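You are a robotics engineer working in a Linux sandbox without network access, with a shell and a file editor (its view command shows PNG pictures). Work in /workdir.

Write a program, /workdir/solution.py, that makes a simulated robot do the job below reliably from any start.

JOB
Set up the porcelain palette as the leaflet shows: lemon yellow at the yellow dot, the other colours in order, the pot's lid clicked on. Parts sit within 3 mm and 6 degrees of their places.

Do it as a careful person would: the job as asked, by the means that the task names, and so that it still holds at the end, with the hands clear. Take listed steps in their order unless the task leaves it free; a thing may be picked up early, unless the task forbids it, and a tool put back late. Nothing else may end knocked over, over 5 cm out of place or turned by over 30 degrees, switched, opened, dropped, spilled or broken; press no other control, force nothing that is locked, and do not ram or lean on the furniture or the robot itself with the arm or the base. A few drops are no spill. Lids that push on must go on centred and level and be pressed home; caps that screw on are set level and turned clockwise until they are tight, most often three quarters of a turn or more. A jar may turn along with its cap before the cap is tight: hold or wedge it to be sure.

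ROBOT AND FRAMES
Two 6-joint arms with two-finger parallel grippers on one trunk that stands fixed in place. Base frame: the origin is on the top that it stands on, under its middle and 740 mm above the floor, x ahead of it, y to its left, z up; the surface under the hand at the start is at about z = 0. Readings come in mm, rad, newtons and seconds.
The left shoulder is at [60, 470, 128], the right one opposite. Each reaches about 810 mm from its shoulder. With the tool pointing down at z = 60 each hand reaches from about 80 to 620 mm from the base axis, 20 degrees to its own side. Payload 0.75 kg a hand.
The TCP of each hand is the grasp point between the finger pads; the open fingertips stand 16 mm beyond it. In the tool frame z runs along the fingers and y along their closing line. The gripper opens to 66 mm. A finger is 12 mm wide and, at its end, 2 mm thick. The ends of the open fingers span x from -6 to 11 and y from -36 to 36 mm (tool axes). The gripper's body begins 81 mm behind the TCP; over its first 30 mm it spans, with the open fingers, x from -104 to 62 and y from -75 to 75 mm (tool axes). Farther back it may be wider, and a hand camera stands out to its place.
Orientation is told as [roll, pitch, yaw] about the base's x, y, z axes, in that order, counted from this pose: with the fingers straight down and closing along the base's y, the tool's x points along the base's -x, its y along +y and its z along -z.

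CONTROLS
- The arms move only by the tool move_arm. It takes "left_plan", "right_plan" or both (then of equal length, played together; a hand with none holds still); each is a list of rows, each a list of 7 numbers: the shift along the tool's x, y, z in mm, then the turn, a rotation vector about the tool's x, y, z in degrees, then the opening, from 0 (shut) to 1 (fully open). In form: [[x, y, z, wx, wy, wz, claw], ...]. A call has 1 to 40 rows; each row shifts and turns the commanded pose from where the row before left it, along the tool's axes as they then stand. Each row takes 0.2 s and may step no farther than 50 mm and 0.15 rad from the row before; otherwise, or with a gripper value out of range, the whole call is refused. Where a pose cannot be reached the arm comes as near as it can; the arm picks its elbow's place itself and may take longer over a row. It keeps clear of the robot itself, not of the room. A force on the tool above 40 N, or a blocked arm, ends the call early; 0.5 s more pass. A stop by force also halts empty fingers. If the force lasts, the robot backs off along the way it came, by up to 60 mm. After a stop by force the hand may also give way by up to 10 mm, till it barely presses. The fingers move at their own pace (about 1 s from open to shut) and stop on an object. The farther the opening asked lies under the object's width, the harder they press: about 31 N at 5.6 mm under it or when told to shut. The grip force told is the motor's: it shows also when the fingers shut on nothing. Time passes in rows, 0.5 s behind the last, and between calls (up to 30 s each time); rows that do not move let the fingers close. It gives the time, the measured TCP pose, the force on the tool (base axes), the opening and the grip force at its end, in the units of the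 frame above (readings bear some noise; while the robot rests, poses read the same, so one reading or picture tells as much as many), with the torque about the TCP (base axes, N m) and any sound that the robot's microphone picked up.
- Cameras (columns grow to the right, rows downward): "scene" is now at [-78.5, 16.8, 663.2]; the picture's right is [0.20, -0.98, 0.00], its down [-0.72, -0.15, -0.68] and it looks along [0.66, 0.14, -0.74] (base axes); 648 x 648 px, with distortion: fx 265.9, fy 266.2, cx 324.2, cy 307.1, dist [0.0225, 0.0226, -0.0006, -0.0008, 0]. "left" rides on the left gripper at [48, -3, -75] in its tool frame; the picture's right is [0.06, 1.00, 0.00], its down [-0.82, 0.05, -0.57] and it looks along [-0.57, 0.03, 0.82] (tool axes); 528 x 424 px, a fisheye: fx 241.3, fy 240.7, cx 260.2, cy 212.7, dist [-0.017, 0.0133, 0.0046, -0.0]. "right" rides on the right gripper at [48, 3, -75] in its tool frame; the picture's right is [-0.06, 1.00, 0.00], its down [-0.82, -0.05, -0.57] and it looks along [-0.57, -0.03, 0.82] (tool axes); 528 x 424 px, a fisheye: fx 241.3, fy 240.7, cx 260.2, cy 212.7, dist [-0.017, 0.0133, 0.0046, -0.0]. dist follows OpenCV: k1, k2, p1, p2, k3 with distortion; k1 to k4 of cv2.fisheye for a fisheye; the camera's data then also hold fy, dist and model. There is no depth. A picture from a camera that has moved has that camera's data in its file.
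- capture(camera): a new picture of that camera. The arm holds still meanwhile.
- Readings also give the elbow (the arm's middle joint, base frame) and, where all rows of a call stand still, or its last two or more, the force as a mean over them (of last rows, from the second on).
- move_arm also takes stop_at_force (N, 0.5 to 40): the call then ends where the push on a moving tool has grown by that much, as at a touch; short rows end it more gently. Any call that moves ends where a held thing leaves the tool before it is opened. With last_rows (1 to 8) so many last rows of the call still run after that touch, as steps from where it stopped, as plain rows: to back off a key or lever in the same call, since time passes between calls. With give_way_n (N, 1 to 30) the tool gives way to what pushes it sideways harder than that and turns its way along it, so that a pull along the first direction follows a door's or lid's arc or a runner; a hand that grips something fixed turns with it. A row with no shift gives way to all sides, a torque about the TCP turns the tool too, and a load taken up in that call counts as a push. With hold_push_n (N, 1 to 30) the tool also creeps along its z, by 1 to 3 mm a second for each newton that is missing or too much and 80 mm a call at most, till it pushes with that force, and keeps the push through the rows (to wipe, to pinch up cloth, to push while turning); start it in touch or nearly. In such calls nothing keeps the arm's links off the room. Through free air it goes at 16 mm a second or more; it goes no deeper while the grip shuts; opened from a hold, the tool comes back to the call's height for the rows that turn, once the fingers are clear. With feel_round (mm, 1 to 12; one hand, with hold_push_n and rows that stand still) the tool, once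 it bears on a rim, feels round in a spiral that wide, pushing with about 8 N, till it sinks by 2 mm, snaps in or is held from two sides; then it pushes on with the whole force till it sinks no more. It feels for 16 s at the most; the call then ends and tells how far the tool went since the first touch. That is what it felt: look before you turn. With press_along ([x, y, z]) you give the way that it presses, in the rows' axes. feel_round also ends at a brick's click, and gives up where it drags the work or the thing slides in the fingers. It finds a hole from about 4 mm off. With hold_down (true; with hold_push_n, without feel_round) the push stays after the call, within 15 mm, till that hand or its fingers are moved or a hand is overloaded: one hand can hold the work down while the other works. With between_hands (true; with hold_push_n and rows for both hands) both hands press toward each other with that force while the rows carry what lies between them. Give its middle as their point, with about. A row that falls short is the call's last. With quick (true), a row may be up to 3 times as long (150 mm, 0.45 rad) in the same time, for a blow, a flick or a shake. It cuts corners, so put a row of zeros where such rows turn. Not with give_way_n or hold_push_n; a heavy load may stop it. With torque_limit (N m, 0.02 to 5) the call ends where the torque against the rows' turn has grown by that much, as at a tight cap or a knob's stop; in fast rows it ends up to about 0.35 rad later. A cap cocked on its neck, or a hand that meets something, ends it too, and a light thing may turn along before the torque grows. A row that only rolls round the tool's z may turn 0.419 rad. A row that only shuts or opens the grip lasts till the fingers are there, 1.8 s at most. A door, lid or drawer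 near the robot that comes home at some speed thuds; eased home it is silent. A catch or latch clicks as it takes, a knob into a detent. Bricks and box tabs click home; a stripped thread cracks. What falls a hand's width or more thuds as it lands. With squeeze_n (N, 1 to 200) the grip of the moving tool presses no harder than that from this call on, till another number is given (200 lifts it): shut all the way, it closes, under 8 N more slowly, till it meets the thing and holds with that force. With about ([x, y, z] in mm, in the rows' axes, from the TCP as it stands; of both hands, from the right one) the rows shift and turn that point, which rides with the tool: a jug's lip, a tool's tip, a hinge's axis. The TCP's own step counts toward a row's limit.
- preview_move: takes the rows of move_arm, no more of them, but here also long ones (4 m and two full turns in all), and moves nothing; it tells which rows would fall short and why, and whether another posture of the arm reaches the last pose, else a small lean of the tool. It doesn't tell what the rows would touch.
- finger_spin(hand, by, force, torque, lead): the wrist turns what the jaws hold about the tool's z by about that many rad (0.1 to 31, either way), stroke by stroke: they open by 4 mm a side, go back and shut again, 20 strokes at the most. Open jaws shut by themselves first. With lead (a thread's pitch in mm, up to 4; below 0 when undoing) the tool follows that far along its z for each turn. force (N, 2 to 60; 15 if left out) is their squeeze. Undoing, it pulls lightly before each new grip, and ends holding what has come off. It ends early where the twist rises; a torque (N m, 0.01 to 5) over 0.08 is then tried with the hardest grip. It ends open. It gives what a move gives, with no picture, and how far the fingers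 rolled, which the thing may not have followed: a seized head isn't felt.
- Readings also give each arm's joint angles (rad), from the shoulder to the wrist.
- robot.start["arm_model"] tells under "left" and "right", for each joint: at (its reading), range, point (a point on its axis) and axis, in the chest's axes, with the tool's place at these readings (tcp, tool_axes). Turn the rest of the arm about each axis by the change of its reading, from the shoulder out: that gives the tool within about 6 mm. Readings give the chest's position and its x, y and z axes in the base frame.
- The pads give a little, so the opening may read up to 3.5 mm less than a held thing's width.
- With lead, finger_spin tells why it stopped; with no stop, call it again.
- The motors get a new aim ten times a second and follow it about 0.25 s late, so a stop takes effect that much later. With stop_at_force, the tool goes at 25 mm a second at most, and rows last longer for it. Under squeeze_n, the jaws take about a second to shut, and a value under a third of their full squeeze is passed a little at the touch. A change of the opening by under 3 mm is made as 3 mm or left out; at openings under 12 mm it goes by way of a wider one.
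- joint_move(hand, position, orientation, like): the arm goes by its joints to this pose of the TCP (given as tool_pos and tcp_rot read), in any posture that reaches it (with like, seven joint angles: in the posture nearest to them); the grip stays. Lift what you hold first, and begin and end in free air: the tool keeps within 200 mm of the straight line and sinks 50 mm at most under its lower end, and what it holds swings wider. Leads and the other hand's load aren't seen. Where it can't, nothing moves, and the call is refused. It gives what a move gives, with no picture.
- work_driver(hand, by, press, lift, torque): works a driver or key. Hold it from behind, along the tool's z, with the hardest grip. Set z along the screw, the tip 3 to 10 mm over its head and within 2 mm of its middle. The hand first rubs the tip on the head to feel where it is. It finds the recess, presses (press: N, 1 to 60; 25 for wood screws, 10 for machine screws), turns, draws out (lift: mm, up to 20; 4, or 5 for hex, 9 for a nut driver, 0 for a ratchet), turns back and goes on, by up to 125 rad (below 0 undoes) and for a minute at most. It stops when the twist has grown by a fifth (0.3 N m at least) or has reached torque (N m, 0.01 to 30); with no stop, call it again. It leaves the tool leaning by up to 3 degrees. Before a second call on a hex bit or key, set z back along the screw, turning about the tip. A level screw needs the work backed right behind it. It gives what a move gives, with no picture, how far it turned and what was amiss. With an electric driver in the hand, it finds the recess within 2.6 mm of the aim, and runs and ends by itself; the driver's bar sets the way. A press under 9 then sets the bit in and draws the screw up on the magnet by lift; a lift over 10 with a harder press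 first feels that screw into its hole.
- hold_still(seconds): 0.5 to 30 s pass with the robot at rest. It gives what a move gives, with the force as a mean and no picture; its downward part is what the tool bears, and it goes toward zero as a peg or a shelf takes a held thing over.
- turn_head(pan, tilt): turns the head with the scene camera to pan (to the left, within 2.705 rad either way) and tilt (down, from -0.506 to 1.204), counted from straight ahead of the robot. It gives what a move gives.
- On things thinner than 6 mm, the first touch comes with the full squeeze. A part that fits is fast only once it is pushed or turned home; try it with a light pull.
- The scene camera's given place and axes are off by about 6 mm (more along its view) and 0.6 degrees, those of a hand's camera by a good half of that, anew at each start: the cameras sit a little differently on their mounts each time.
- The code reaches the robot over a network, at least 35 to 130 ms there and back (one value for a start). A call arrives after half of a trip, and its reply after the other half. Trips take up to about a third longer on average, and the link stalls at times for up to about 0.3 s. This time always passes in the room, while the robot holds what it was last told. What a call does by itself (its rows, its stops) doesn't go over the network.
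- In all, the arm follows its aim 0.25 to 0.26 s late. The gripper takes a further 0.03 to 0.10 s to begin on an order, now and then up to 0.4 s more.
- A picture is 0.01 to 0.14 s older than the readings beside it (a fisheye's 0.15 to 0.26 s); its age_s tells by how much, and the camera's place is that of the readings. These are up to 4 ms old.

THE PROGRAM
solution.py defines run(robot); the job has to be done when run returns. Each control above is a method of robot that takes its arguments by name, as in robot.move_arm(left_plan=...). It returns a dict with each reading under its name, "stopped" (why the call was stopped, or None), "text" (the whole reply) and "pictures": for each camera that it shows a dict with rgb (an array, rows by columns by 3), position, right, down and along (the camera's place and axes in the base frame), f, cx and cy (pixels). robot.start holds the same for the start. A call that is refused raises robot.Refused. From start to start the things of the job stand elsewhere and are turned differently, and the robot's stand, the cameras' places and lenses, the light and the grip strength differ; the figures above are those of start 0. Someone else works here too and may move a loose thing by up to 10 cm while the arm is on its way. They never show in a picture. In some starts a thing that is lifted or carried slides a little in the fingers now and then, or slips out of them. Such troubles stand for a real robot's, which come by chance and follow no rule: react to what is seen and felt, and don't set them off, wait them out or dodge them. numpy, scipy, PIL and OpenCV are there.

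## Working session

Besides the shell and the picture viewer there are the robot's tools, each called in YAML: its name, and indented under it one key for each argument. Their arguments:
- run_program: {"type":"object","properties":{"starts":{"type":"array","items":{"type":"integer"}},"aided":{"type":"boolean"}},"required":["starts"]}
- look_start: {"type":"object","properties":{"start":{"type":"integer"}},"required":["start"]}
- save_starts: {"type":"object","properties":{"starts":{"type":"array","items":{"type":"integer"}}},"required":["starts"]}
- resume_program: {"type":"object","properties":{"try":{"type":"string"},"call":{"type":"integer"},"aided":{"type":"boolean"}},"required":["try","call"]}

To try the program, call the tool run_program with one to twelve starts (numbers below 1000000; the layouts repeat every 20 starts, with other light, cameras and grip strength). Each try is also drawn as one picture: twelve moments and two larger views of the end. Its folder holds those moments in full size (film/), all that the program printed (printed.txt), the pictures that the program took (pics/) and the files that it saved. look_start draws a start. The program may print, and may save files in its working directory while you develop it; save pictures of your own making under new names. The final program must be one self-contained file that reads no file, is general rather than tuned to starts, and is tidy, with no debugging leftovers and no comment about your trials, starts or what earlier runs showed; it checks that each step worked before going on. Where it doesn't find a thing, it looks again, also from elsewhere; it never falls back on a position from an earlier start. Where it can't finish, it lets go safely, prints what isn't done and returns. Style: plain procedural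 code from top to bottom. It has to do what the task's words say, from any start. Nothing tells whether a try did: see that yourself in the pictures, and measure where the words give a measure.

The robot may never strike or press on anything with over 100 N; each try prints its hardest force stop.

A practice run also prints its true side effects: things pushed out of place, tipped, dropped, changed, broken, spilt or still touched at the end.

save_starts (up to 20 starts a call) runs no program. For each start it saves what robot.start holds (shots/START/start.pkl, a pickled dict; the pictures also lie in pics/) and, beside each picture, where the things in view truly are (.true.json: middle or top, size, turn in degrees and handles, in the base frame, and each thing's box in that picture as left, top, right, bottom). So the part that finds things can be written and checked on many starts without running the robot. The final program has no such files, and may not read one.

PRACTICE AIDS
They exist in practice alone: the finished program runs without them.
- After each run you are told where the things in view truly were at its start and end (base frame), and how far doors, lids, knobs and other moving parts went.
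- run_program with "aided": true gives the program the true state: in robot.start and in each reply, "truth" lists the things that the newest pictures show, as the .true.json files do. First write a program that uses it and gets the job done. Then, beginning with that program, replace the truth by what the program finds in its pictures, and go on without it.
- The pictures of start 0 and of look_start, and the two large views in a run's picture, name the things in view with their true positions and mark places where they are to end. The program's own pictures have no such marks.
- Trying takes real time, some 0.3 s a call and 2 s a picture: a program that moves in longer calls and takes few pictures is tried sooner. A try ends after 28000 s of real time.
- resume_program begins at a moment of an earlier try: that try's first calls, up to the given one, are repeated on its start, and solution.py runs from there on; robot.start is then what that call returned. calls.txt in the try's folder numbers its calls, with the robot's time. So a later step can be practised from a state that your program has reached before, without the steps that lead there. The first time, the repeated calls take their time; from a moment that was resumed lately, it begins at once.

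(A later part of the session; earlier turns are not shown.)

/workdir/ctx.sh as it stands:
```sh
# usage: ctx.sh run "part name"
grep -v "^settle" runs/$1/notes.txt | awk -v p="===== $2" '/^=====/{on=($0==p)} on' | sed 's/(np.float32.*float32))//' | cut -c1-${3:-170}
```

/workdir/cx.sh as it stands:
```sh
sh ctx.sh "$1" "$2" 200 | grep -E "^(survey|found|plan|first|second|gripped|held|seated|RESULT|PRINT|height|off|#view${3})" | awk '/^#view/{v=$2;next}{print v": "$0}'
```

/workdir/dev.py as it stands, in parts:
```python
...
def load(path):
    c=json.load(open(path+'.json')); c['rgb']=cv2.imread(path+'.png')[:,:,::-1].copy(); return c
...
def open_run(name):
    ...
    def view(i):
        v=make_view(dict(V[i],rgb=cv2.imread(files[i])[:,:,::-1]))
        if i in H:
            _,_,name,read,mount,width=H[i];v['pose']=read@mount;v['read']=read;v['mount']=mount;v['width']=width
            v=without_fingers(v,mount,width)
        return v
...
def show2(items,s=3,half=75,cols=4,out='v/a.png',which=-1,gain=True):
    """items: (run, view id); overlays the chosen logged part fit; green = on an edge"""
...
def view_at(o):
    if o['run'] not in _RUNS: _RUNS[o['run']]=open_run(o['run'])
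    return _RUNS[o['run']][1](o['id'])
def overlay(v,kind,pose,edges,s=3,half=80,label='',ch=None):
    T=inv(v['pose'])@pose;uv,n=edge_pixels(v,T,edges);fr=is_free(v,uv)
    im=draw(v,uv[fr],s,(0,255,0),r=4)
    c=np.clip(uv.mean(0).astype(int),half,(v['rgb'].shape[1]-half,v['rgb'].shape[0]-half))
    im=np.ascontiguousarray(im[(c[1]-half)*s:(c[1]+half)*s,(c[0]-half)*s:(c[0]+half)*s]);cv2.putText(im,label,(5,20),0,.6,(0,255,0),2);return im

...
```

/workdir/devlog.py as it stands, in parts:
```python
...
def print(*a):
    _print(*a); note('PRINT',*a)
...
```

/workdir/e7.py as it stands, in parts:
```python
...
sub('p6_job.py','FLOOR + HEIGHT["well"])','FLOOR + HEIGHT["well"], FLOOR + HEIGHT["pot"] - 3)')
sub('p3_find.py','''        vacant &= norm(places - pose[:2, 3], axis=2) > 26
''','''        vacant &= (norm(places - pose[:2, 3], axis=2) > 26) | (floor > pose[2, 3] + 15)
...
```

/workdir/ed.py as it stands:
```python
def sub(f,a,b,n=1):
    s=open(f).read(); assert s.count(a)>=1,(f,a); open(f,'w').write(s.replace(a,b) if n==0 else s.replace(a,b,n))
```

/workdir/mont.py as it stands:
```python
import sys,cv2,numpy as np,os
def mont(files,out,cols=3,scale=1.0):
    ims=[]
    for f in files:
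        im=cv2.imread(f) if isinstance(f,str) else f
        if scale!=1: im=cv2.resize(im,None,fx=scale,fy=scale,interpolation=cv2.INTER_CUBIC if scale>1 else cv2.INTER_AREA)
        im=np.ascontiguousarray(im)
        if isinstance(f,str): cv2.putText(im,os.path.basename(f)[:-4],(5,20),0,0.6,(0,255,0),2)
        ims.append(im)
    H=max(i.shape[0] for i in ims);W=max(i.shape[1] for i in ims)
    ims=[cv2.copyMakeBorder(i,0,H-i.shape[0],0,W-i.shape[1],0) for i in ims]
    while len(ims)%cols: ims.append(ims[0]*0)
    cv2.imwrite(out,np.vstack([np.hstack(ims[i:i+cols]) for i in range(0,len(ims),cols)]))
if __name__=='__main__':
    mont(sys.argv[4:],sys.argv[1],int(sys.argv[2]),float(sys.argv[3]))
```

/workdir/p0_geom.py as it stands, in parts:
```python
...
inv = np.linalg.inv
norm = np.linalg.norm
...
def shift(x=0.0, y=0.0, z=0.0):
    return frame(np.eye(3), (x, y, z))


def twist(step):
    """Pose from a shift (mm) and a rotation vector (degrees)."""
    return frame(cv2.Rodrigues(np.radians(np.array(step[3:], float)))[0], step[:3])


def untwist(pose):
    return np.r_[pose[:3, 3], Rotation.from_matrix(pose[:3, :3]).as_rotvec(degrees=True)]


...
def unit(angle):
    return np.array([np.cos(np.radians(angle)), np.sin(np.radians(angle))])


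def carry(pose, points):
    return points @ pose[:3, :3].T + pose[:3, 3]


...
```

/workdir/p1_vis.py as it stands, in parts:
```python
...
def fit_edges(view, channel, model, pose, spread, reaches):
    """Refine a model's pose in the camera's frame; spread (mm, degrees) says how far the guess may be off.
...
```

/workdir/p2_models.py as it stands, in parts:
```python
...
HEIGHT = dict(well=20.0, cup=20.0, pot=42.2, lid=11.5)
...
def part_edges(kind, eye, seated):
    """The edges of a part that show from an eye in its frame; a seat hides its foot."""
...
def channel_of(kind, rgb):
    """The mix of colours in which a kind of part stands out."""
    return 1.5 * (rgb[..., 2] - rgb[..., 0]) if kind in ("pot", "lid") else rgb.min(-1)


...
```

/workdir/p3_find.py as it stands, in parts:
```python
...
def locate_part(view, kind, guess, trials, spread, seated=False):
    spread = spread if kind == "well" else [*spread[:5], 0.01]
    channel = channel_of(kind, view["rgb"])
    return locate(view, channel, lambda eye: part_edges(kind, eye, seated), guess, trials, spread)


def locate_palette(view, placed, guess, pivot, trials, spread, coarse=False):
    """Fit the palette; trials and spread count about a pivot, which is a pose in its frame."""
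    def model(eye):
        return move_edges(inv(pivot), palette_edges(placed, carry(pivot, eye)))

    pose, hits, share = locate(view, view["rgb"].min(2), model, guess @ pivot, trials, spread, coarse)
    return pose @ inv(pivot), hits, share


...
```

```bash
cd /workdir && sh cx.sh 030_start17 turquoise "|palette|off" | cut -c1-150 | head -24; sh cx.sh 030_start17 "sap green" "|palette|off" | cut -c1-150 | head -24; sh cx.sh 030_start17 "slate grey" "|palette|off" | cut -c1-150 | head -44
```

```text
139: survey [ 299.4 -142.4] 4.63 11 11 1.13
139: plan left 4.01 False (180, 0) [200.  40.] -120.00
140: found 7.93 {'turquoise': 0.88, 'sap green': 0.57, 'slate grey': 0.44, 'pot': 0.92, 'cup 2': 1.04}
140: first [315.8 113.8   4.7] [-2.6  5.3 -3.3] [-2.2 -1.9] 88.41 100 0.89
140: plan left 3.01 False (180, 0) [200.  40.] -120.00
141: second [313.  111.4   5.3] [-2.1 -2. ] 87.72 99 0.88 30.00
141: gripped 49.00 32.80
142: held [-1.2 -0.3  0.9 -0.4  0.2 -0.3] [26, 77] 0.94 49.00
143: survey [ 299.4 -142.4] 4.63 11 11 1.19
143: plan right 1.01 True (180, -10) [ 367.2 -174.5] -115.37
144: found 10.24 {'turquoise': 0.95, 'sap green': 0.65}
144: first [215.6  47.5   9.5] [ 6.8  6.  -0.7] [-5.  -7.9] -116.00 92 0.82
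144: plan right 0.01 True (180, -10) [ 367.2 -174.5] -115.37
145: second [211.   44.3  15.1] [-5.2 -9.5] -116.48 73 0.65 30.00
145: gripped 0.00 24.30
145: PRINT turquoise: missed
146: survey [ 299.4 -142.3] 4.63 11 11 0.91
146: plan right 1.60 True (180, 0) [ 367.2 -174.5] -115.37
147: found 2.27 {'turquoise': 1.0}
147: first [235.3  32.9  -0.5] [-5.2 -4.4 -2.8] [-1.2 -0.4] -111.78 106 0.95
147: plan right 0.55 True (180, 0) [ 367.2 -174.5] -115.37
148: second [232.5  33.4   0.2] [-2.6  0.6] -111.63 106 0.95 30.00
148: gripped 49.00 32.30
149: held [-0.4  0.   0.9 -0.5  0.2  0.1] [23, 78] 0.92 49.00
157: survey [ 299.5 -142.4] 4.62 10 10 1.33
157: plan left 4.01 False (180, 0) [200.  40.] -120.00
158: found 4.58 {'sap green': 1.05, 'slate grey': 0.78}
158: first [226.6 194.2   5. ] [-2.  -1.3  0.4] [-0.4 -2.8] 92.35 110 0.98
158: plan left 3.01 False (180, 0) [200.  40.] -120.00
159: second [224.4 192.3   5.6] [-0.7 -2.8] 92.11 96 0.86 30.00
159: gripped 49.20 33.00
160: held [-1.5 -0.1  0.7  0.6 -0.2 -1. ] [10, 58] 0.71 49.20
161: survey [ 299.4 -142.4] 4.62 10 10 1.02
161: plan right 1.01 True (180, -10) [ 342.1 -204.1] -145.38
162: found 6.77 {'sap green': 0.76}
162: first [217.   48.3   9.6] [4.6 3.9 2.8] [-5.4 -8.5] -114.32 91 0.81
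162: plan right 0.01 True (180, -10) [ 342.1 -204.1] -145.38
163: second [211.9  43.7  16.3] [-4.4 -8.4] -114.77 72 0.64 30.00
163: gripped 0.00 24.40
163: PRINT sap green: missed
164: survey [ 299.4 -142.4] 4.62 10 10 0.59
164: plan right 1.62 True (180, 0) [ 342.  -204.1] -145.38
165: found 2.28 {'sap green': 1.05}
165: first [234.7  34.    0.1] [-7.2 -2.8 -2.2] [-1.6  1.8] -110.37 107 0.96
165: plan right 0.73 True (180, 0) [ 342.  -204.1] -145.38
166: second [232.1  34.5   0.8] [-3.2  3.1] -110.51 100 0.89 30.00
166: gripped 49.20 32.50
167: held [-0.2 -0.4  1.   0.  -0.  -0.5] [32, 63] 0.77 49.20
187: survey [ 299.3 -142.4] 4.61 8 8 0.96
187: plan left 4.01 False (0, 0) [170.  40.] -90.00
188: found 4.58 {'slate grey': 0.8, 'pot': 0.51, 'cup 1': 1.17}
188: first [312.5 280.9   4. ] [-2.1  1.4 -0.6] [-0.5 -1.4] 88.62 97 0.87
188: plan left 3.01 False (0, 0) [170.  40.] -90.00
189: second [309.5 277.4   4.4] [-1.7 -1.4] 87.83 100 0.89 30.00
189: gripped 49.00 32.60
190: held [-2.2  0.1  0.4 -0.6 -0.2  0.1] [15, 81] 0.98 49.00
191: survey [ 299.3 -142.4] 4.62 8 8 0.90
191: plan right 1.01 True (180, -10) [ 267.2 -210.2] 154.62
192: found 9.02 {'slate grey': 0.71}
192: first [183.6  40.5   6.4] [-1.6 -8.6 -2.6] [ -1.4 -10.9] -74.64 105 0.94
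192: plan right 0.01 True (180, -10) [ 267.2 -210.2] 154.62
193: second [180.5  42.2   5.8] [ -8.8 -12. ] -76.44 89 0.79 30.00
193: gripped 49.20 32.80
194: held [ 0.5 -1.2  4.5  1.1  5.2 -2.2] [8, 76] 0.95 49.20
195: held [-0.6  0.2 -0.5  0.6  1.1  0. ] [53, 58] 0.66 49.20
195: palette [-0.2 -1.  -0.9 -1.6 -2.   1.8] 373 0.86
196: held [-0.5  0.2 -0.5  0.5  0.9 -0. ] [62, 66] 0.78 49.20
196: palette [-0.6  1.1  0.2  0.2 -0.   0.1] 294 0.80
196: off [-1.7  1.  -1.5  0.4  0.1 -0.3]
197: held [ 1.   0.5  3.   3.5  4.  -0.2] [14, 51] 0.63 49.20 SLID [ 1.   0.5  3.   3.5  4.  -0.2]
197: palette [-1.1  0.4  0.2  0.  -0.   0.2] 228 0.75
197: off [ 1.5 -1.   4.8  3.1  3.9 -0.3]
198: held [-0.3  1.   1.   2.   1.6  0. ] [35, 52] 0.64 49.20 SLID [-0.3  1.   1.   2.   1.6  0. ]
198: PRINT slate grey: has slid too far in the fingers
199: survey [ 299.2 -142.9] 4.71 8 8 0.94
199: plan right 1.01 True (180, -10) [ 267.2 -210.7] 154.71
200: found 11.35 {'slate grey': 0.75}
200: first [186.3  45.3   7. ] [ 4.9 -0.9 -4.4] [ -5.2 -10.6] -74.43 101 0.90
200: plan right 0.01 True (180, -10) [ 267.2 -210.7] 154.71
201: second [186.7  45.7   4.3] [-6.3 -9.5] -74.86 39 0.35 30.00
201: PRINT slate grey: not clearly seen
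202: survey [ 299.2 -142.9] 4.72 8 8 0.95
202: plan right 1.53 True (180, 0) [ 267.1 -210.7] 154.72
203: found -0.35 {'slate grey': 0.82}
203: first [185.8  46.6   6.7] [-2.5  8.4  7.1] [ -4.1 -11.4] -74.32 103 0.92
203: plan right 0.44 True (180, 0) [ 267.1 -210.7] 154.72
204: second [182.7  48.2   8.6] [ -6.8 -17.4] -74.78 91 0.81 30.00
204: gripped 49.20 33.00
205: held [-0.8 -0.7  1.2  0.9  1.4 -1.3] [28, 75] 0.91 49.20
206: held [-0.5  0.4 -0.5  0.6  1.1 -0.1] [58, 59] 0.71 49.20
206: palette [ 0.  -1.5 -0.8 -1.7 -1.7  1.7] 380 0.83
207: held [-0.1  1.3  0.3  0.3  1.3  0. ] [62, 60] 0.76 49.20
```

```bash
cd /workdir && cat > t50.py <<'E'
from dev import *
r='030_start17'
show2([(r,29,-3),(r,30),(r,31,1),(r,31,-1),(r,144,0),(r,145),(r,162,0),(r,163),(r,192,0),(r,193),(r,201),(r,204)],s=2,half=100)
E
python t50.py
```

```text
(no output)
```

View /workdir/v/a.png

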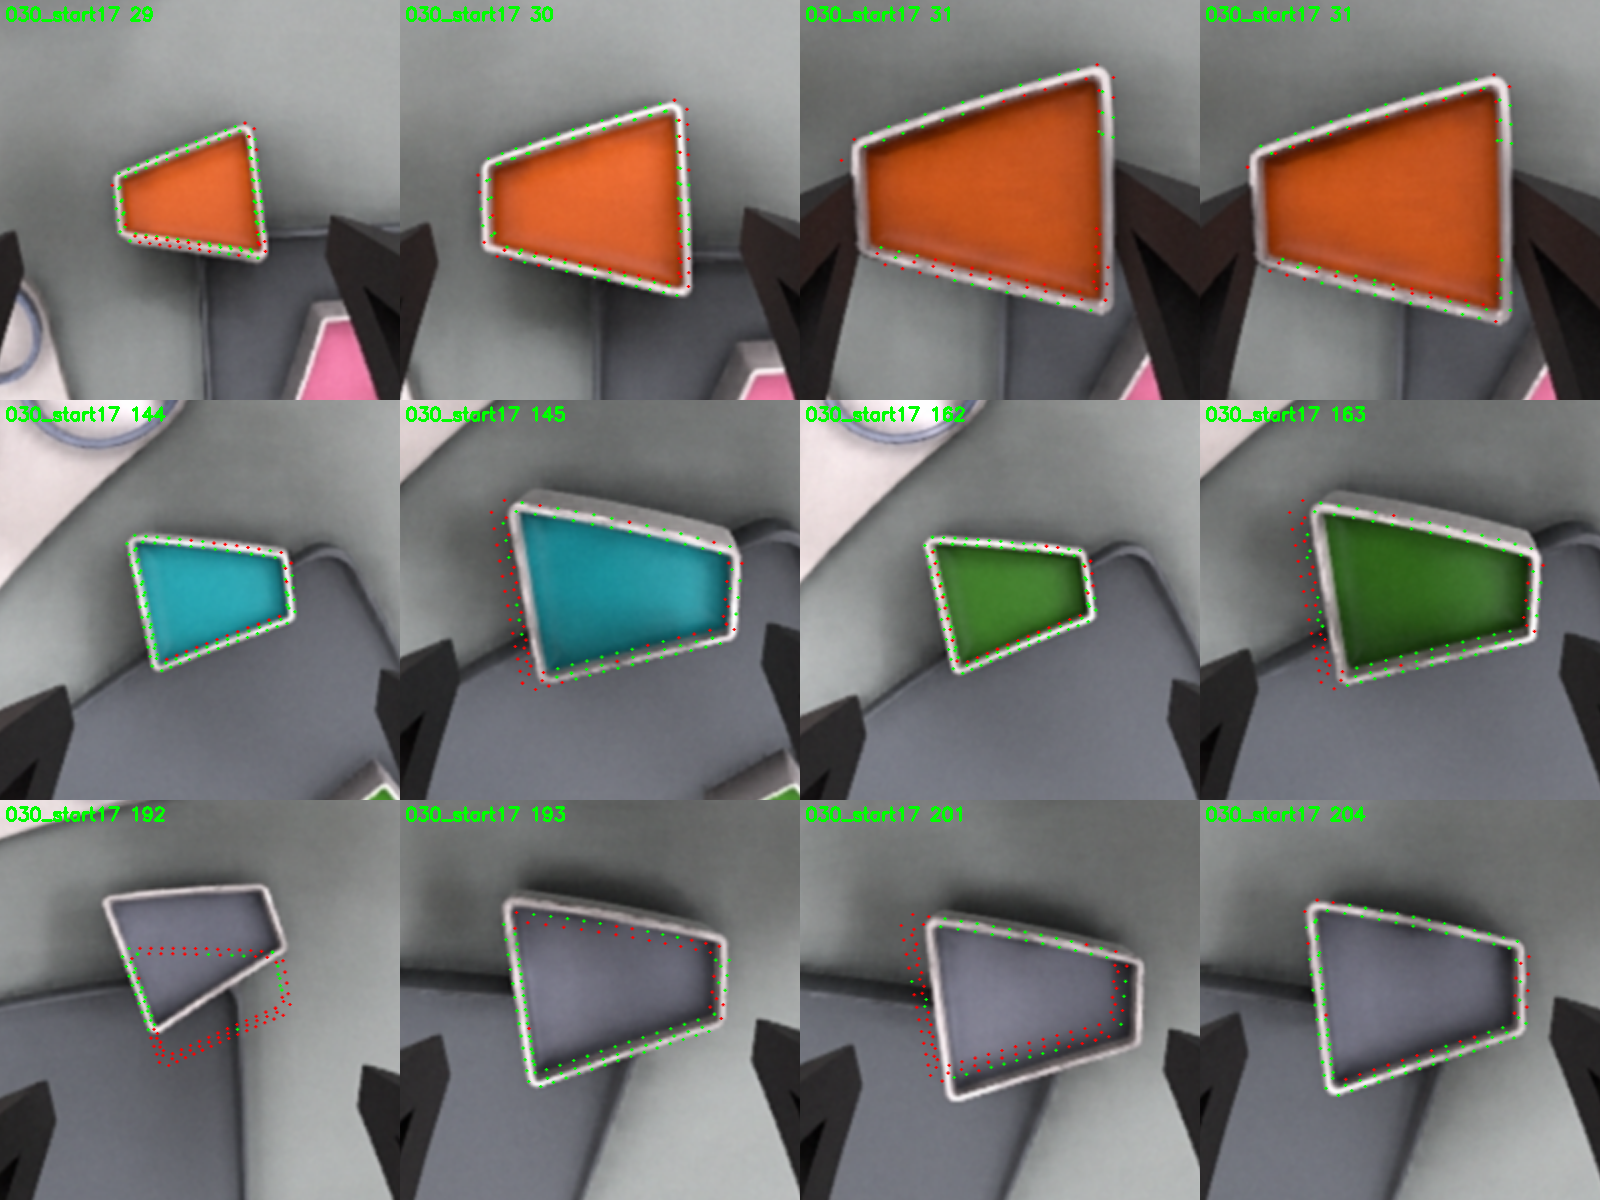

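```bash
cd /workdir && cat > t51.py <<'E'
from dev import *
r='030_start17';L,view=open_run(r)
rng=np.random.default_rng(0)
for i in (29,30,31,34,42,43,144,145,162,163,192,193,194,201,204):
    v=view(i);ls=[l for l in L if l[0]=='part' and l[1]==i]
    l=max(ls[:2],key=lambda l:l[4][1]);T=l[4][0];F=[]
    ch=channel_of('well',v['rgb'])
    for k in range(120):
        g=T@shift(z=20)@twist(rng.normal(0,[1.5,1.5,5,6,6,1]))@shift(z=-20)
        # keep the top's middle on its ray
        p=carry(inv(v['pose'])@g,np.array([0,0,20.]));q=carry(inv(v['pose'])@T,np.array([0,0,20.]))
        G=shift(*(q/norm(q)*norm(p)-p+rng.normal(0,1,3)))@inv(v['pose'])@g
        P,h,n=fit_edges(v,ch,lambda e:part_edges('well',e,False),G,[5,5,8,8,8,8],(7,5,4,3,2,2));P=v['pose']@P
        F.append((h,n,*P[:3,3],*(P[:2,2]*57)))
    F=np.array(sorted(F)[::-1]);top=F[F[:,0]>=F[0,0]-4]
    print(i,'was',l[4][1],T[:3,3],T[:2,2]*57,'| best',F[0,:2],len(top),top[:,2:].mean(0),top[:,2:].std(0)[2:])
E
python t51.py
```

```text
29 was 87 [152.16  52.52   3.27] [-3.02 -0.88] | best [112. 124.] 11 [155.64  52.62   1.78 -13.54  -0.01] [0.16 1.59 0.85]
30 was 87 [150.98  53.9    3.82] [-8.32 -2.62] | best [121. 124.] 52 [155.69  54.89   5.05 -23.97  -5.92] [0.14 0.41 0.58]
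31 was 48 [149.05  51.27  23.73] [-11.2  -4.3] | best [82. 95.] 65 [151.72  52.89  23.26 -18.76  -7.11] [0.04 0.8  0.34]
34 was 84 [150.28  55.78   3.63] [-7.66 -2.85] | best [119. 124.] 38 [155.16  56.52   5.   -23.98  -5.37] [0.15 0.51 0.66]
42 was 91 [149.6   60.64   3.78] [-8.77 -3.3 ] | best [117. 124.] 40 [154.37  61.2    5.19 -24.73  -5.09] [0.17 0.51 0.47]
43 was 56 [147.13  56.38  20.05] [-11.75  -4.7 ] | best [78. 95.] 77 [150.2   57.26  19.01 -19.78  -5.43] [0.7  0.84 0.38]
144 was 92 [215.56  47.54   9.53] [-5.02 -7.94] | best [101. 112.] 82 [215.77  49.64   9.12  -4.2  -14.06] [0.22 0.96 0.95]
145 was 73 [210.95  44.27  15.09] [-5.23 -9.51] | best [102. 112.] 61 [210.37  50.5   10.11  -2.43 -15.22] [0.06 0.19 0.18]
162 was 91 [217.02  48.3    9.56] [-5.42 -8.48] | best [116. 124.] 4 [217.74  51.93   9.25  -5.55 -18.87] [0.42 1.56 1.3 ]
163 was 72 [211.86  43.72  16.32] [-4.37 -8.37] | best [ 96. 112.] 21 [211.61  51.39   9.96  -2.62 -14.84] [0.08 0.24 0.23]
192 was 105 [183.57  40.47   6.39] [ -1.37 -10.9 ] | best [124. 124.] 119 [183.38  43.26   6.16  -0.63 -18.91] [0.15 1.29 1.48]
193 was 89 [180.54  42.23   5.78] [ -8.78 -12.03] | best [108. 112.] 76 [179.9   42.49   6.43  -5.21 -20.13] [0.2  0.55 0.43]
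194 was 76 [178.88  35.92  25.36] [ -8.51 -16.06] | best [84. 84.] 36 [178.65  40.56  23.29  -3.19 -21.2 ] [0.12 0.56 0.33]
201 was 39 [186.66  45.74   4.26] [-6.3  -9.47] | best [104. 112.] 6 [181.12  49.02   7.55  -5.32 -20.36] [0.24 0.72 0.55]
204 was 91 [182.7   48.21   8.56] [ -6.76 -17.4 ] | best [105. 124.] 1 [181.14  51.49   7.29  -0.67 -23.87] [0. 0. 0.]
```

```bash
cd /workdir && cat > t52.py <<'E'
# collect first / second / fresh-held views
from dev import *
S=[]
for f in sorted(glob.glob('runs/02[6789]_*/log.pkl')+glob.glob('runs/030_*/log.pkl')):
    r=f.split('/')[1];L=pickle.load(open(f,'rb'));vid=-1;fits=[];after=None;first=None;tries=0
    for l in L:
        if l[0]=='view': vid+=1;fits=[]
        if l[0]=='part': fits.append(l)
        if l[0]=='note':
            a=l[1]
            if a[0]=='=====': name=a[1];tries=0
            if a[0]=='first' and a[-1]>.7 and a[-2]>25:
                m=[x for x in fits if np.allclose(x[4][0][:3,3],a[1])][0];tries+=1
                S.append(dict(run=r,id=vid,what='first',kind=m[2],pose=m[4][0],hits=m[4][1],share=m[4][2],name=name,tries=tries))
            if a[0]=='second': m=fits[0];S.append(dict(run=r,id=vid,what='second',kind=m[2],pose=m[4][0],hits=m[4][1],share=m[4][2],guess=m[3],name=name,tries=tries))
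            if a[0]=='gripped': after=True
            if a[0]=='held' and after: after=False;m=fits[1];S.append(dict(run=r,id=vid,what='held',kind=m[2],pose=m[4][0],hits=m[4][1],share=m[4][2],guess=m[3],name=name,tries=tries))
pickle.dump(S,open('set2.pkl','wb'));print(len(S))
E
python t52.py; cat > t53.py <<'E'
from dev import *
S=pickle.load(open('set2.pkl','rb'))[int(sys.argv[1])::2];rng=np.random.default_rng(0)
for o in S:
    v=view_at(o);kind=o['kind'];ch=channel_of(kind,v['rgb']);T=inv(v['pose'])@o['pose'];top=np.array([0,0,HEIGHT[kind]]);F=[]
    for k in range(24):
        g=T@twist(rng.normal(0,[0,0,4,9,9,1]));p,q=carry(g,top),carry(T,top)
        G=shift(*(q/norm(q)*norm(p)-p+rng.normal(0,.7,3)))@g
        P,h,n=fit_edges(v,ch,lambda e:part_edges(kind,e,False),G,[5,5,8,8,8,8 if kind=='well' else .01],(7,5,4,3,2,2))
        F.append((h,n,v['pose']@P))
    o['ref']=max(F,key=lambda f:f[0]);o['all']=[(f[0],f[1],*(f[2][:2,2]*57.3),f[2][2,3]) for f in F]
pickle.dump(S,open(f'o{sys.argv[1]}.pkl','wb'))
E
export OMP_NUM_THREADS=1 OPENBLAS_NUM_THREADS=1; time (python t53.py 0 & python t53.py 1; wait)
```

```text
1560
real	1m58.079s
user	3m47.840s
sys	0m3.024s
```

```bash
cd /workdir && cat > t54.py <<'E'
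from dev import *
S=pickle.load(open('o0.pkl','rb'))+pickle.load(open('o1.pkl','rb'))
for kind in('well','cup','pot','lid'):
  for what in('first','second','held'):
    for grp in('level','dropped'):
      s=[o for o in S if o['kind']==kind and o['what']==what and (grp=='level')==(not(o['run'][:3]=='028' and o['tries']>1) and o['run']!='030_start17')]
      r=np.array([o['ref'][0]/max(o['hits'],1) for o in s]);d=np.array([norm((o['ref'][2]-o['pose'])[:2,2])*57 for o in s]);sh=np.array([o['share'] for o in s])
      print(kind,what,grp,len(s),'share',np.percentile(sh,[5,50]),'ratio',np.percentile(r,[50,90,97,100]),'dtilt',np.percentile(d,[50,90,100]).round(1),'| >1.1:',(r>1.1).sum(),d[r>1.1].round(0)[:14])
E
python t54.py
```

```text
well first level 297 share [0.88 0.93] ratio [1.01 1.1  1.11 1.17] dtilt [ 1.8  8.6 18. ] | >1.1: 28 [ 2.  4. 10.  4. 10.  7. 15.  5.  4.  4.  7.  6.  7. 18.]
well first dropped 102 share [0.76 0.9 ] ratio [1.02 1.16 1.25 1.3 ] dtilt [ 2.3 10.3 15.8] | >1.1: 19 [ 4. 16. 10.  9. 12.  9.  9. 10. 13. 15. 11.  5.  9.  3.]
well second level 288 share [0.79 0.88] ratio [1.01 1.04 1.08 2.  ] dtilt [ 0.9  2.9 36.1] | >1.1: 5 [11.  5.  2. 36. 13.]
well second dropped 92 share [0.67 0.88] ratio [1.01 1.23 1.41 1.9 ] dtilt [ 0.9  6.6 18.7] | >1.1: 16 [15.  8.  5. 19. 16.  6.  6.  7.  5.  7.  4.  7. 16. 17.]
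well held level 282 share [0.7  0.89] ratio [1.04 1.15 1.39 2.  ] dtilt [ 2.3  6.4 23.7] | >1.1: 45 [ 6.  4.  9.  9.  3.  1. 10.  3.  6. 24.  4.  6.  3.  7.]
well held dropped 89 share [0.63 0.83] ratio [1.04 1.21 1.67 1.76] dtilt [ 1.8  7.8 17.1] | >1.1: 16 [ 6.  5.  4.  4.  8. 17.  8.  7.  9. 11.  1. 10.  8.  8.]
cup first level 75 share [0.88 0.96] ratio [1.01 1.05 1.07 1.08] dtilt [ 0.7  6.2 19.8] | >1.1: 0 []
cup first dropped 21 share [0.83 0.95] ratio [1.02 1.07 1.09 1.11] dtilt [1.  5.4 9.3] | >1.1: 1 [9.]
cup second level 73 share [0.79 0.9 ] ratio [1.01 1.03 1.03 1.04] dtilt [ 0.3  0.8 10.6] | >1.1: 0 []
cup second dropped 19 share [0.84 0.91] ratio [1.01 1.02 1.03 1.04] dtilt [0.3 0.7 3.1] | >1.1: 0 []
cup held level 73 share [0.75 0.86] ratio [1.04 1.08 1.14 1.65] dtilt [ 0.3  0.7 14.4] | >1.1: 4 [ 0. 14.  0.  1.]
cup held dropped 19 share [0.74 0.86] ratio [1.03 1.09 1.13 1.16] dtilt [0.4 0.6 8.9] | >1.1: 2 [9. 1.]
pot first level 17 share [0.97 1.  ] ratio [1.   1.01 1.01 1.01] dtilt [0.2 0.3 0.4] | >1.1: 0 []
pot first dropped 9 share [0.9 1. ] ratio [1.01 1.08 1.19 1.24] dtilt [ 1.8 11.8 12.8] | >1.1: 1 [2.]
pot second level 17 share [0.98 1.  ] ratio [1.   1.01 1.01 1.01] dtilt [0.1 0.2 0.3] | >1.1: 0 []
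pot second dropped 7 share [0.7 0.8] ratio [1.07 1.22 1.23 1.24] dtilt [2.7 6.7 8.7] | >1.1: 3 [5. 3. 9.]
pot held level 17 share [0.95 0.97] ratio [1.02 1.04 1.05 1.05] dtilt [0.1 0.2 0.2] | >1.1: 0 []
pot held dropped 5 share [0.76 0.92] ratio [1.04 1.06 1.07 1.07] dtilt [0.5 0.8 0.9] | >1.1: 0 []
lid first level 18 share [0.96 1.  ] ratio [1.   1.01 1.02 1.02] dtilt [0.7 1.8 2.8] | >1.1: 0 []
lid first dropped 2 share [1. 1.] ratio [1. 1. 1. 1.] dtilt [0.5 0.5 0.5] | >1.1: 0 []
lid second level 17 share [0.92 0.96] ratio [1.02 1.02 1.04 1.06] dtilt [0.2 0.6 0.9] | >1.1: 0 []
lid second dropped 2 share [0.96 0.97] ratio [1.01 1.02 1.02 1.02] dtilt [0.2 0.4 0.4] | >1.1: 0 []
lid held level 17 share [0.94 0.95] ratio [1.03 1.05 1.07 1.08] dtilt [0.4 0.6 0.8] | >1.1: 0 []
lid held dropped 2 share [0.95 0.97] ratio [1.   1.02 1.03 1.03] dtilt [0.7 0.7 0.7] | >1.1: 0 []
```

```bash
cd /workdir && cat > t54.py <<'E'
from dev import *
S=pickle.load(open('o0.pkl','rb'))+pickle.load(open('o1.pkl','rb'))
for kind in('well',):
  for what in('first','second','held'):
    for grp in('level','dropped'):
      s=[o for o in S if o['kind']==kind and o['what']==what and (grp=='level')==(not(o['run'][:3]=='028' and o['tries']>1) and o['run']!='030_start17')]
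      B=[max(o['all'],key=lambda f:f[0]/f[1]) for o in s]
      r=np.array([b[0]/b[1]-o['share'] for o,b in zip(s,B)]);d=np.array([norm(np.array(b[2:4])-o['pose'][:2,2]*57.3) for o,b in zip(s,B)]);sh=np.array([o['share'] for o in s])
      print(kind,what,grp,len(s),'gain',np.percentile(r,[50,90,97,100]),'dtilt',np.percentile(d,[50,90,100]).round(1),'| >.08:',(r>.08).sum())
      print('   ',[(o['run'][2:3]+o['run'][9:],o['id'],round(o['share'],2),round(b[0]/b[1],2),int(x)) for o,b,g,x in zip(s,B,r,d) if g>.08 and x>5][:24])
E
python t54.py
```

```text
well first level 297 gain [0.01 0.03 0.05 0.09] dtilt [ 1.6  4.8 11. ] | >.08: 5
    [('79', 49, 0.89, 0.97, 5), ('66', 103, 0.92, 1.0, 5), ('79', 86, 0.9, 0.98, 7), ('817', 92, 0.88, 0.97, 6)]
well first dropped 102 gain [0.01 0.07 0.1  0.13] dtilt [ 2.1  9.1 20.1] | >.08: 10
    [('815', 214, 0.73, 0.84, 15), ('017', 29, 0.78, 0.88, 12), ('017', 63, 0.85, 0.93, 14), ('815', 201, 0.72, 0.85, 13), ('815', 215, 0.7, 0.8, 20), ('817', 95, 0.89, 1.0, 5), ('817', 234, 0.75, 0.83, 9), ('017', 41, 0.84, 0.92, 16), ('017', 162, 0.81, 0.94, 10), ('017', 200, 0.9, 0.99, 8)]
well second level 288 gain [0.01 0.04 0.05 0.31] dtilt [ 0.9  2.9 36.3] | >.08: 2
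    [('68', 19, 0.62, 0.93, 11), ('712', 4, 0.08, 0.16, 13)]
well second dropped 92 gain [0.01 0.17 0.31 0.33] dtilt [ 0.9  7.1 22. ] | >.08: 15
    [('815', 216, 0.56, 0.89, 14), ('817', 163, 0.65, 0.8, 7), ('017', 34, 0.68, 0.98, 19), ('017', 42, 0.73, 0.95, 18), ('017', 85, 0.81, 0.92, 5), ('017', 145, 0.65, 0.91, 6), ('017', 163, 0.64, 0.84, 6), ('017', 201, 0.35, 0.66, 7), ('816', 283, 0.82, 0.9, 10), ('817', 100, 0.77, 0.94, 6), ('017', 30, 0.7, 0.97, 18), ('017', 38, 0.68, 1.0, 22), ('017', 64, 0.75, 0.87, 11), ('017', 193, 0.79, 0.96, 10)]
well held level 282 gain [0.02 0.12 0.25 0.43] dtilt [ 2.2  6.8 14.6] | >.08: 50
    [('65', 52, 0.61, 0.72, 5), ('66', 5, 0.6, 0.89, 9), ('66', 65, 0.8, 0.91, 9), ('68', 61, 0.74, 0.9, 10), ('710', 124, 0.71, 0.87, 11), ('711', 50, 0.78, 0.94, 6), ('712', 52, 0.75, 0.89, 5), ('713', 99, 0.7, 0.86, 7), ('714', 5, 0.82, 0.91, 8), ('714', 59, 0.76, 0.86, 8), ('79', 5, 0.64, 0.94, 9), ('79', 66, 0.73, 0.88, 6), ('815', 71, 0.77, 0.92, 10), ('818', 65, 0.79, 0.88, 6), ('916', 71, 0.81, 0.9, 8), ('916', 91, 0.63, 0.72, 5), ('916', 126, 0.78, 0.89, 5), ('918', 50, 0.77, 0.89, 6), ('918', 97, 0.7, 0.81, 11), ('65', 15, 0.24, 0.47, 14), ('68', 20, 0.55, 0.84, 10), ('712', 100, 0.75, 0.9, 9), ('713', 48, 0.74, 0.92, 5), ('713', 95, 0.73, 0.86, 12)]
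well held dropped 89 gain [0.02 0.11 0.25 0.29] dtilt [ 2.2  8.7 17.2] | >.08: 16
    [('815', 9, 0.8, 0.9, 6), ('817', 101, 0.84, 0.94, 5), ('818', 127, 0.64, 0.81, 10), ('017', 31, 0.57, 0.86, 8), ('017', 39, 0.49, 0.78, 17), ('017', 160, 0.71, 0.87, 9), ('815', 217, 0.49, 0.74, 11), ('816', 80, 0.79, 0.89, 5), ('817', 133, 0.63, 0.71, 5), ('818', 70, 0.71, 0.8, 7), ('017', 35, 0.57, 0.82, 7), ('017', 43, 0.66, 0.83, 8), ('017', 167, 0.77, 0.87, 6)]
```

```bash
cd /workdir && cat > t55.py <<'E'
from dev import *
S=pickle.load(open('o0.pkl','rb'))+pickle.load(open('o1.pkl','rb'));ims=[]
for o in S:
    if o['kind']=='well' and o['what']=='held' and o['run'][:3] in('026','027','029'):
        g=o['ref'][0]/o['ref'][1]-o['share'];v=None
        if g>.1 and norm((o['ref'][2]-o['pose'])[:2,2])*57>6:
            v=view_at(o);R=v['read']
            a=untwist(inv(R)@o['pose']@inv(o['guess'])@R@np.eye(4));b=untwist(inv(R)@o['ref'][2]@inv(o['guess'])@R)
            N=open(f"runs/{o['run']}/notes.txt").read().split(f"#view {o['id']} ")[1].split('survey')[0]
            print(o['run'],o['id'],o['name'],round(v['width']),round(o['share'],2),round(o['ref'][0]/o['ref'][1],2),a.round(1),b.round(1),N.count('seated?'),N.count('SLID'))
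            if len(ims)<12:
                for P in(o['pose'],o['ref'][2]): ims.append(overlay(v,'well',P,part_edges('well',(inv(P)@v['pose'])[:3,3],False),2,100,str(o['id'])))
mont(ims,'v/a.png',4)
E
python t55.py
```

```text
026_start6 5 lemon yellow 49 0.6 0.89 [ 2.3  1.8 -6.   0.1 -2.7  0.7] [-1.9  2.  -4.5  3.2  6.1  2.3] 1 1
026_start6 65 rose 49 0.8 0.91 [ 0.6  0.1 -0.1  0.1  0.1  0.1] [ 0.4 -1.7 -1.9 -4.4  7.9 -2. ] 1 0
026_start8 61 rose 49 0.74 0.9 [-0.4 -0.2 -1.7 -0.1 -0.1 -0.4] [-0.4 -2.3 -3.9 -5.5  8.3 -3.3] 1 0
027_start10 124 sap green 49 0.71 0.85 [-1.8  0.3 -0.9  0.   0.6  0.2] [-0.8  1.7 -4.   3.7  5.7  2.2] 1 0
027_start13 99 sap green 49 0.7 0.86 [ 0.3  0.1 -0.3  0.4  0.1  0.3] [ 1.4  2.4 -4.4  5.6  5.5  2.9] 1 0
027_start9 5 lemon yellow 49 0.64 0.94 [ 2.8  1.9 -5.3  0.1 -2.5  0.2] [-1.4  2.1 -3.9  3.3  6.2  1.7] 1 1
027_start9 66 violet 49 0.73 0.88 [-0.2 -0.1 -0.8 -0.3  0.  -0.6] [ 0.8 -2.2 -4.3 -3.9  5.9 -2.4] 1 0
029_start18 50 rose 49 0.77 0.89 [-0.8 -0.  -0.2 -0.2  0.5  0. ] [-1.  -1.3 -1.2 -3.7  5.7 -1.8] 1 0
026_start5 15 ochre 49 0.24 0.47 [-0.3 -2.8  0.5 -0.7 -0.   0.4] [  7.9  -2.8  -8.1   6.7 -13.    2.4] 1 1
026_start8 20 ochre 49 0.55 0.84 [-0.7 -1.  -2.8  1.4  1.2 -0.4] [-7.  -0.2  1.3 -1.4 10.9 -2.1] 1 2
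027_start12 100 sap green 49 0.75 0.88 [-0.7 -0.  -0.5  0.   0.4  0.5] [-0.   1.5 -3.6  3.4  6.3  2.2] 0 0
027_start13 95 sap green 49 0.73 0.85 [-1.   0.1 -0.5 -0.3  0.5  0.5] [-0.6  2.1 -3.7  3.9  7.6  2.4] 0 0
029_start19 98 sap green 49 0.76 0.88 [ 1.3  0.2 -0.  -0.4  0.2 -0.2] [ 1.9  1.6 -2.9  3.2  5.8  1.5] 0 0
```

View /workdir/v/a.png

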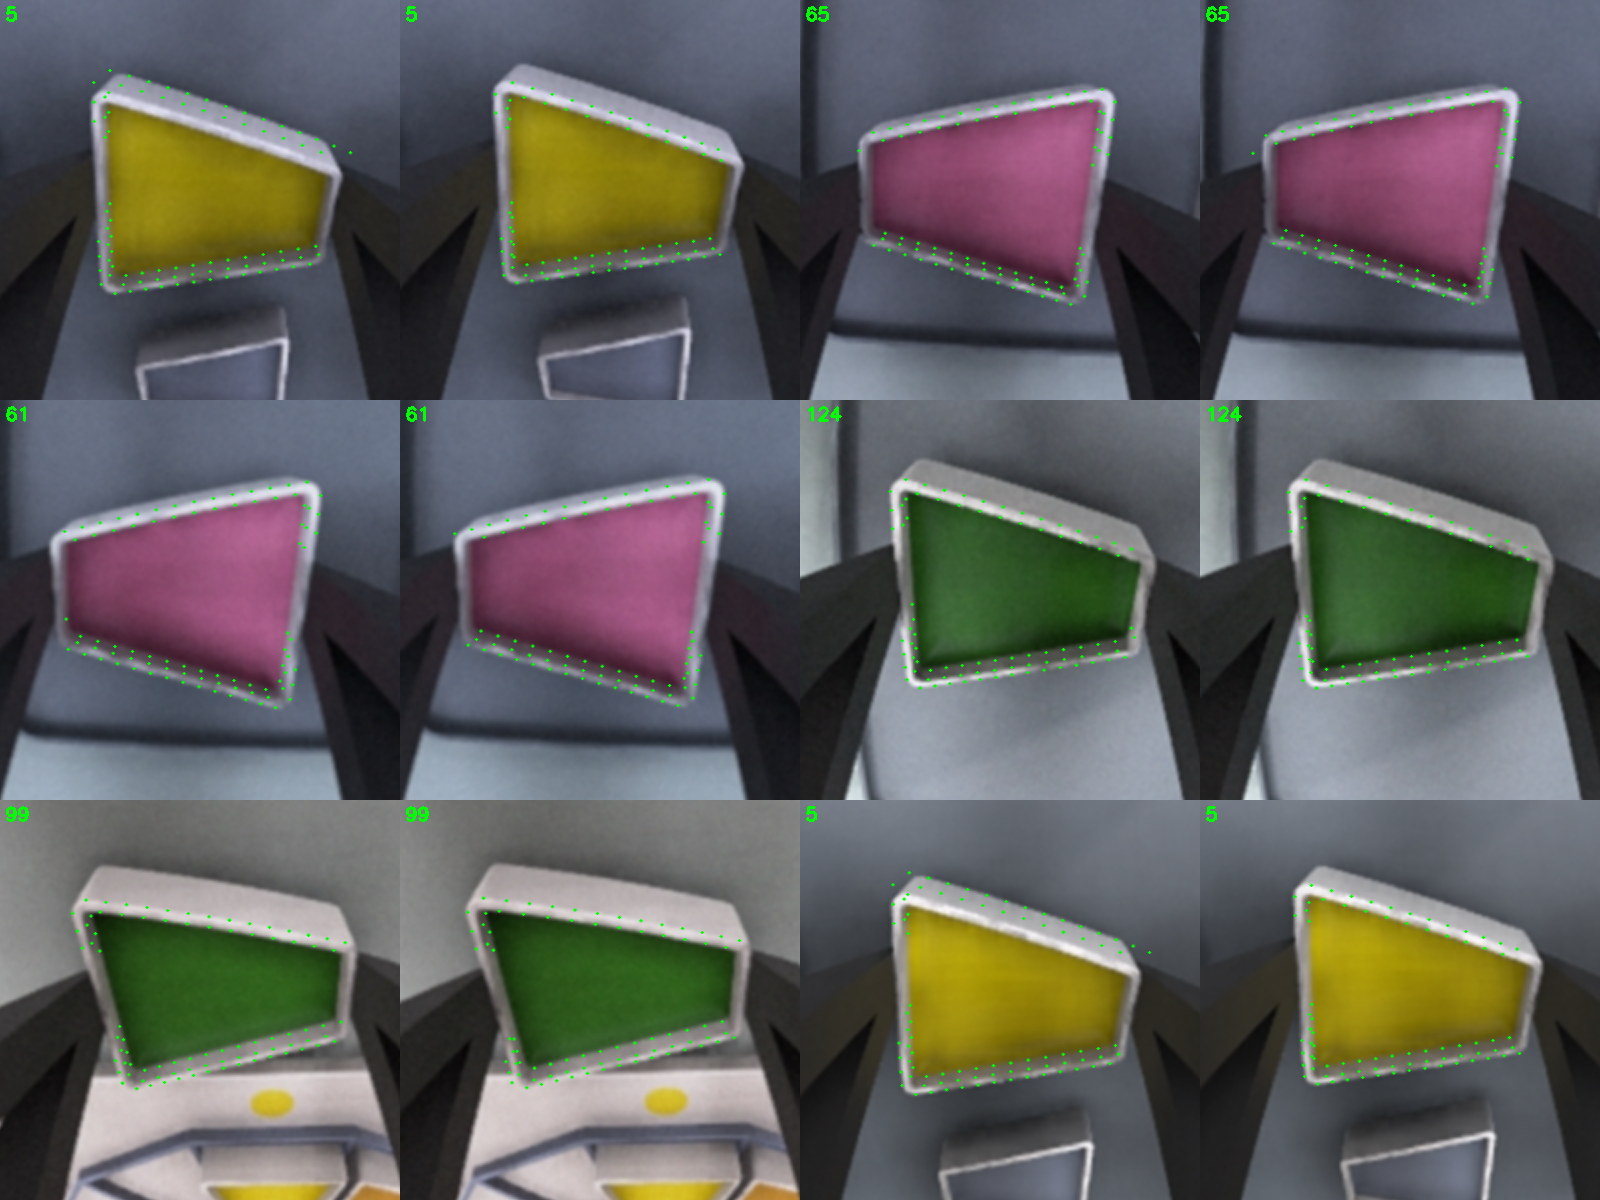

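```bash
cd /workdir && cat > e8.py <<'E'
from ed import sub
sub('p3_find.py','''def locate_palette(''','''def refit_aslant(view, kind, fit, gain):
    """A fit may be caught at a wrong lean: try leans that look alike, and take one if its share gains enough."""
    top = fit[0] @ shift(z=HEIGHT[kind])
    guesses = [shift(*depth * (top - view["pose"])[:3, 3]) @ top @ twist([0, 0, 0, *lean * unit(angle + 10 * lean), 0])
               for depth in (-0.03, 0.03) for lean in (6, 15) for angle in range(0, 360, 60)]
    fits = [locate_part(view, kind, guess @ shift(z=-HEIGHT[kind]), [], [5, 5, 8, 8, 8, 8]) for guess in guesses]
    best = max(fits, key=lambda other: other[2] * (other[1] > fit[1]))
    return best if best[1] > fit[1] and best[2] > fit[2] + gain else fit


def locate_palette(''')
E
python e8.py; cat > t56.py <<'E'
from dev import *
S=[o for o in pickle.load(open(f'o{sys.argv[1]}.pkl','rb')) if o['what']!='held']
for o in S:
    v=view_at(o);o['new']=refit_aslant(v,o['kind'],(o['pose'],o['hits'],o['share']),0)
pickle.dump(S,open(f'n{sys.argv[1]}.pkl','wb'))
E
export OMP_NUM_THREADS=1 OPENBLAS_NUM_THREADS=1; time (python t56.py 0 & python t56.py 1; wait); cat > t57.py <<'E'
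from dev import *
S=pickle.load(open('n0.pkl','rb'))+pickle.load(open('n1.pkl','rb'))
for kind in('well','cup','pot','lid'):
  for what in('first','second'):
    for grp in('level','dropped'):
      s=[o for o in S if o['kind']==kind and o['what']==what and (grp=='level')==(not(o['run'][:3]=='028' and o['tries']>1) and o['run']!='030_start17')]
      short=np.array([max(f[0]/f[1] for f in o['all'])-o['new'][2] for o in s]);g=np.array([o['new'][2]-o['share'] for o in s]);d=np.array([norm((o['new'][0]-o['pose'])[:2,2])*57 for o in s])
      print(kind,what,grp,len(s),'short of ref',np.percentile(short,[90,100]),'least share',np.sort([o['new'][2] for o in s])[:4],'|',[(round(float(a),2),int(b)) for a,b in zip(g,d) if a>.045 and b>4][:22])
E
python t57.py
```

```text
well first level 297 short of ref [0.01 0.08] least share [0.81 0.86 0.87 0.88] | [(0.07, 8), (0.07, 4), (0.05, 4), (0.05, 7), (0.05, 6), (0.06, 10), (0.09, 4), (0.07, 6)]
well first dropped 102 short of ref [0.01 0.07] least share [0.8  0.81 0.81 0.82] | [(0.1, 9), (0.06, 10), (0.18, 18), (0.05, 20), (0.08, 9), (0.06, 9), (0.11, 13), (0.11, 17), (0.06, 7), (0.08, 12), (0.06, 22), (0.08, 14), (0.05, 8), (0.08, 8), (0.11, 10), (0.09, 8), (0.06, 8)]
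well second level 288 short of ref [0.01 0.04] least share [0.11 0.11 0.13 0.14] | [(0.3, 11), (0.05, 4), (0.05, 4), (0.05, 9)]
well second dropped 92 short of ref [0.01 0.04] least share [0.7  0.71 0.73 0.74] | [(0.33, 14), (0.08, 4), (0.16, 7), (0.07, 4), (0.3, 18), (0.21, 18), (0.11, 6), (0.26, 6), (0.22, 6), (0.56, 11), (0.08, 4), (0.08, 10), (0.16, 6), (0.27, 17), (0.31, 20), (0.13, 15), (0.17, 9)]
cup first level 75 short of ref [0.01 0.03] least share [0.7  0.84 0.88 0.89] | [(0.05, 4), (0.05, 7)]
cup first dropped 21 short of ref [0.01 0.03] least share [0.82 0.85 0.87 0.89] | [(0.05, 6)]
cup second level 73 short of ref [0.02 0.03] least share [0.57 0.78 0.81 0.81] | []
cup second dropped 19 short of ref [0.01 0.03] least share [0.76 0.84 0.85 0.88] | []
pot first level 17 short of ref [0.   0.01] least share [0.96 0.98 1.   1.  ] | []
pot first dropped 9 short of ref [0.   0.02] least share [0.9  0.95 0.95 0.96] | []
pot second level 17 short of ref [0. 0.] least share [0.97 1.   1.   1.  ] | []
pot second dropped 7 short of ref [0.02 0.02] least share [0.78 0.81 0.85 0.96] | [(0.21, 6), (0.09, 6), (0.15, 5)]
lid first level 18 short of ref [0.   0.02] least share [0.96 0.96 0.98 0.98] | []
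lid first dropped 2 short of ref [0. 0.] least share [1. 1.] | []
lid second level 17 short of ref [0.02 0.06] least share [0.92 0.92 0.94 0.94] | []
lid second dropped 2 short of ref [0. 0.] least share [0.96 1.  ] | []
real	2m55.310s
user	5m43.845s
sys	0m1.749s
```

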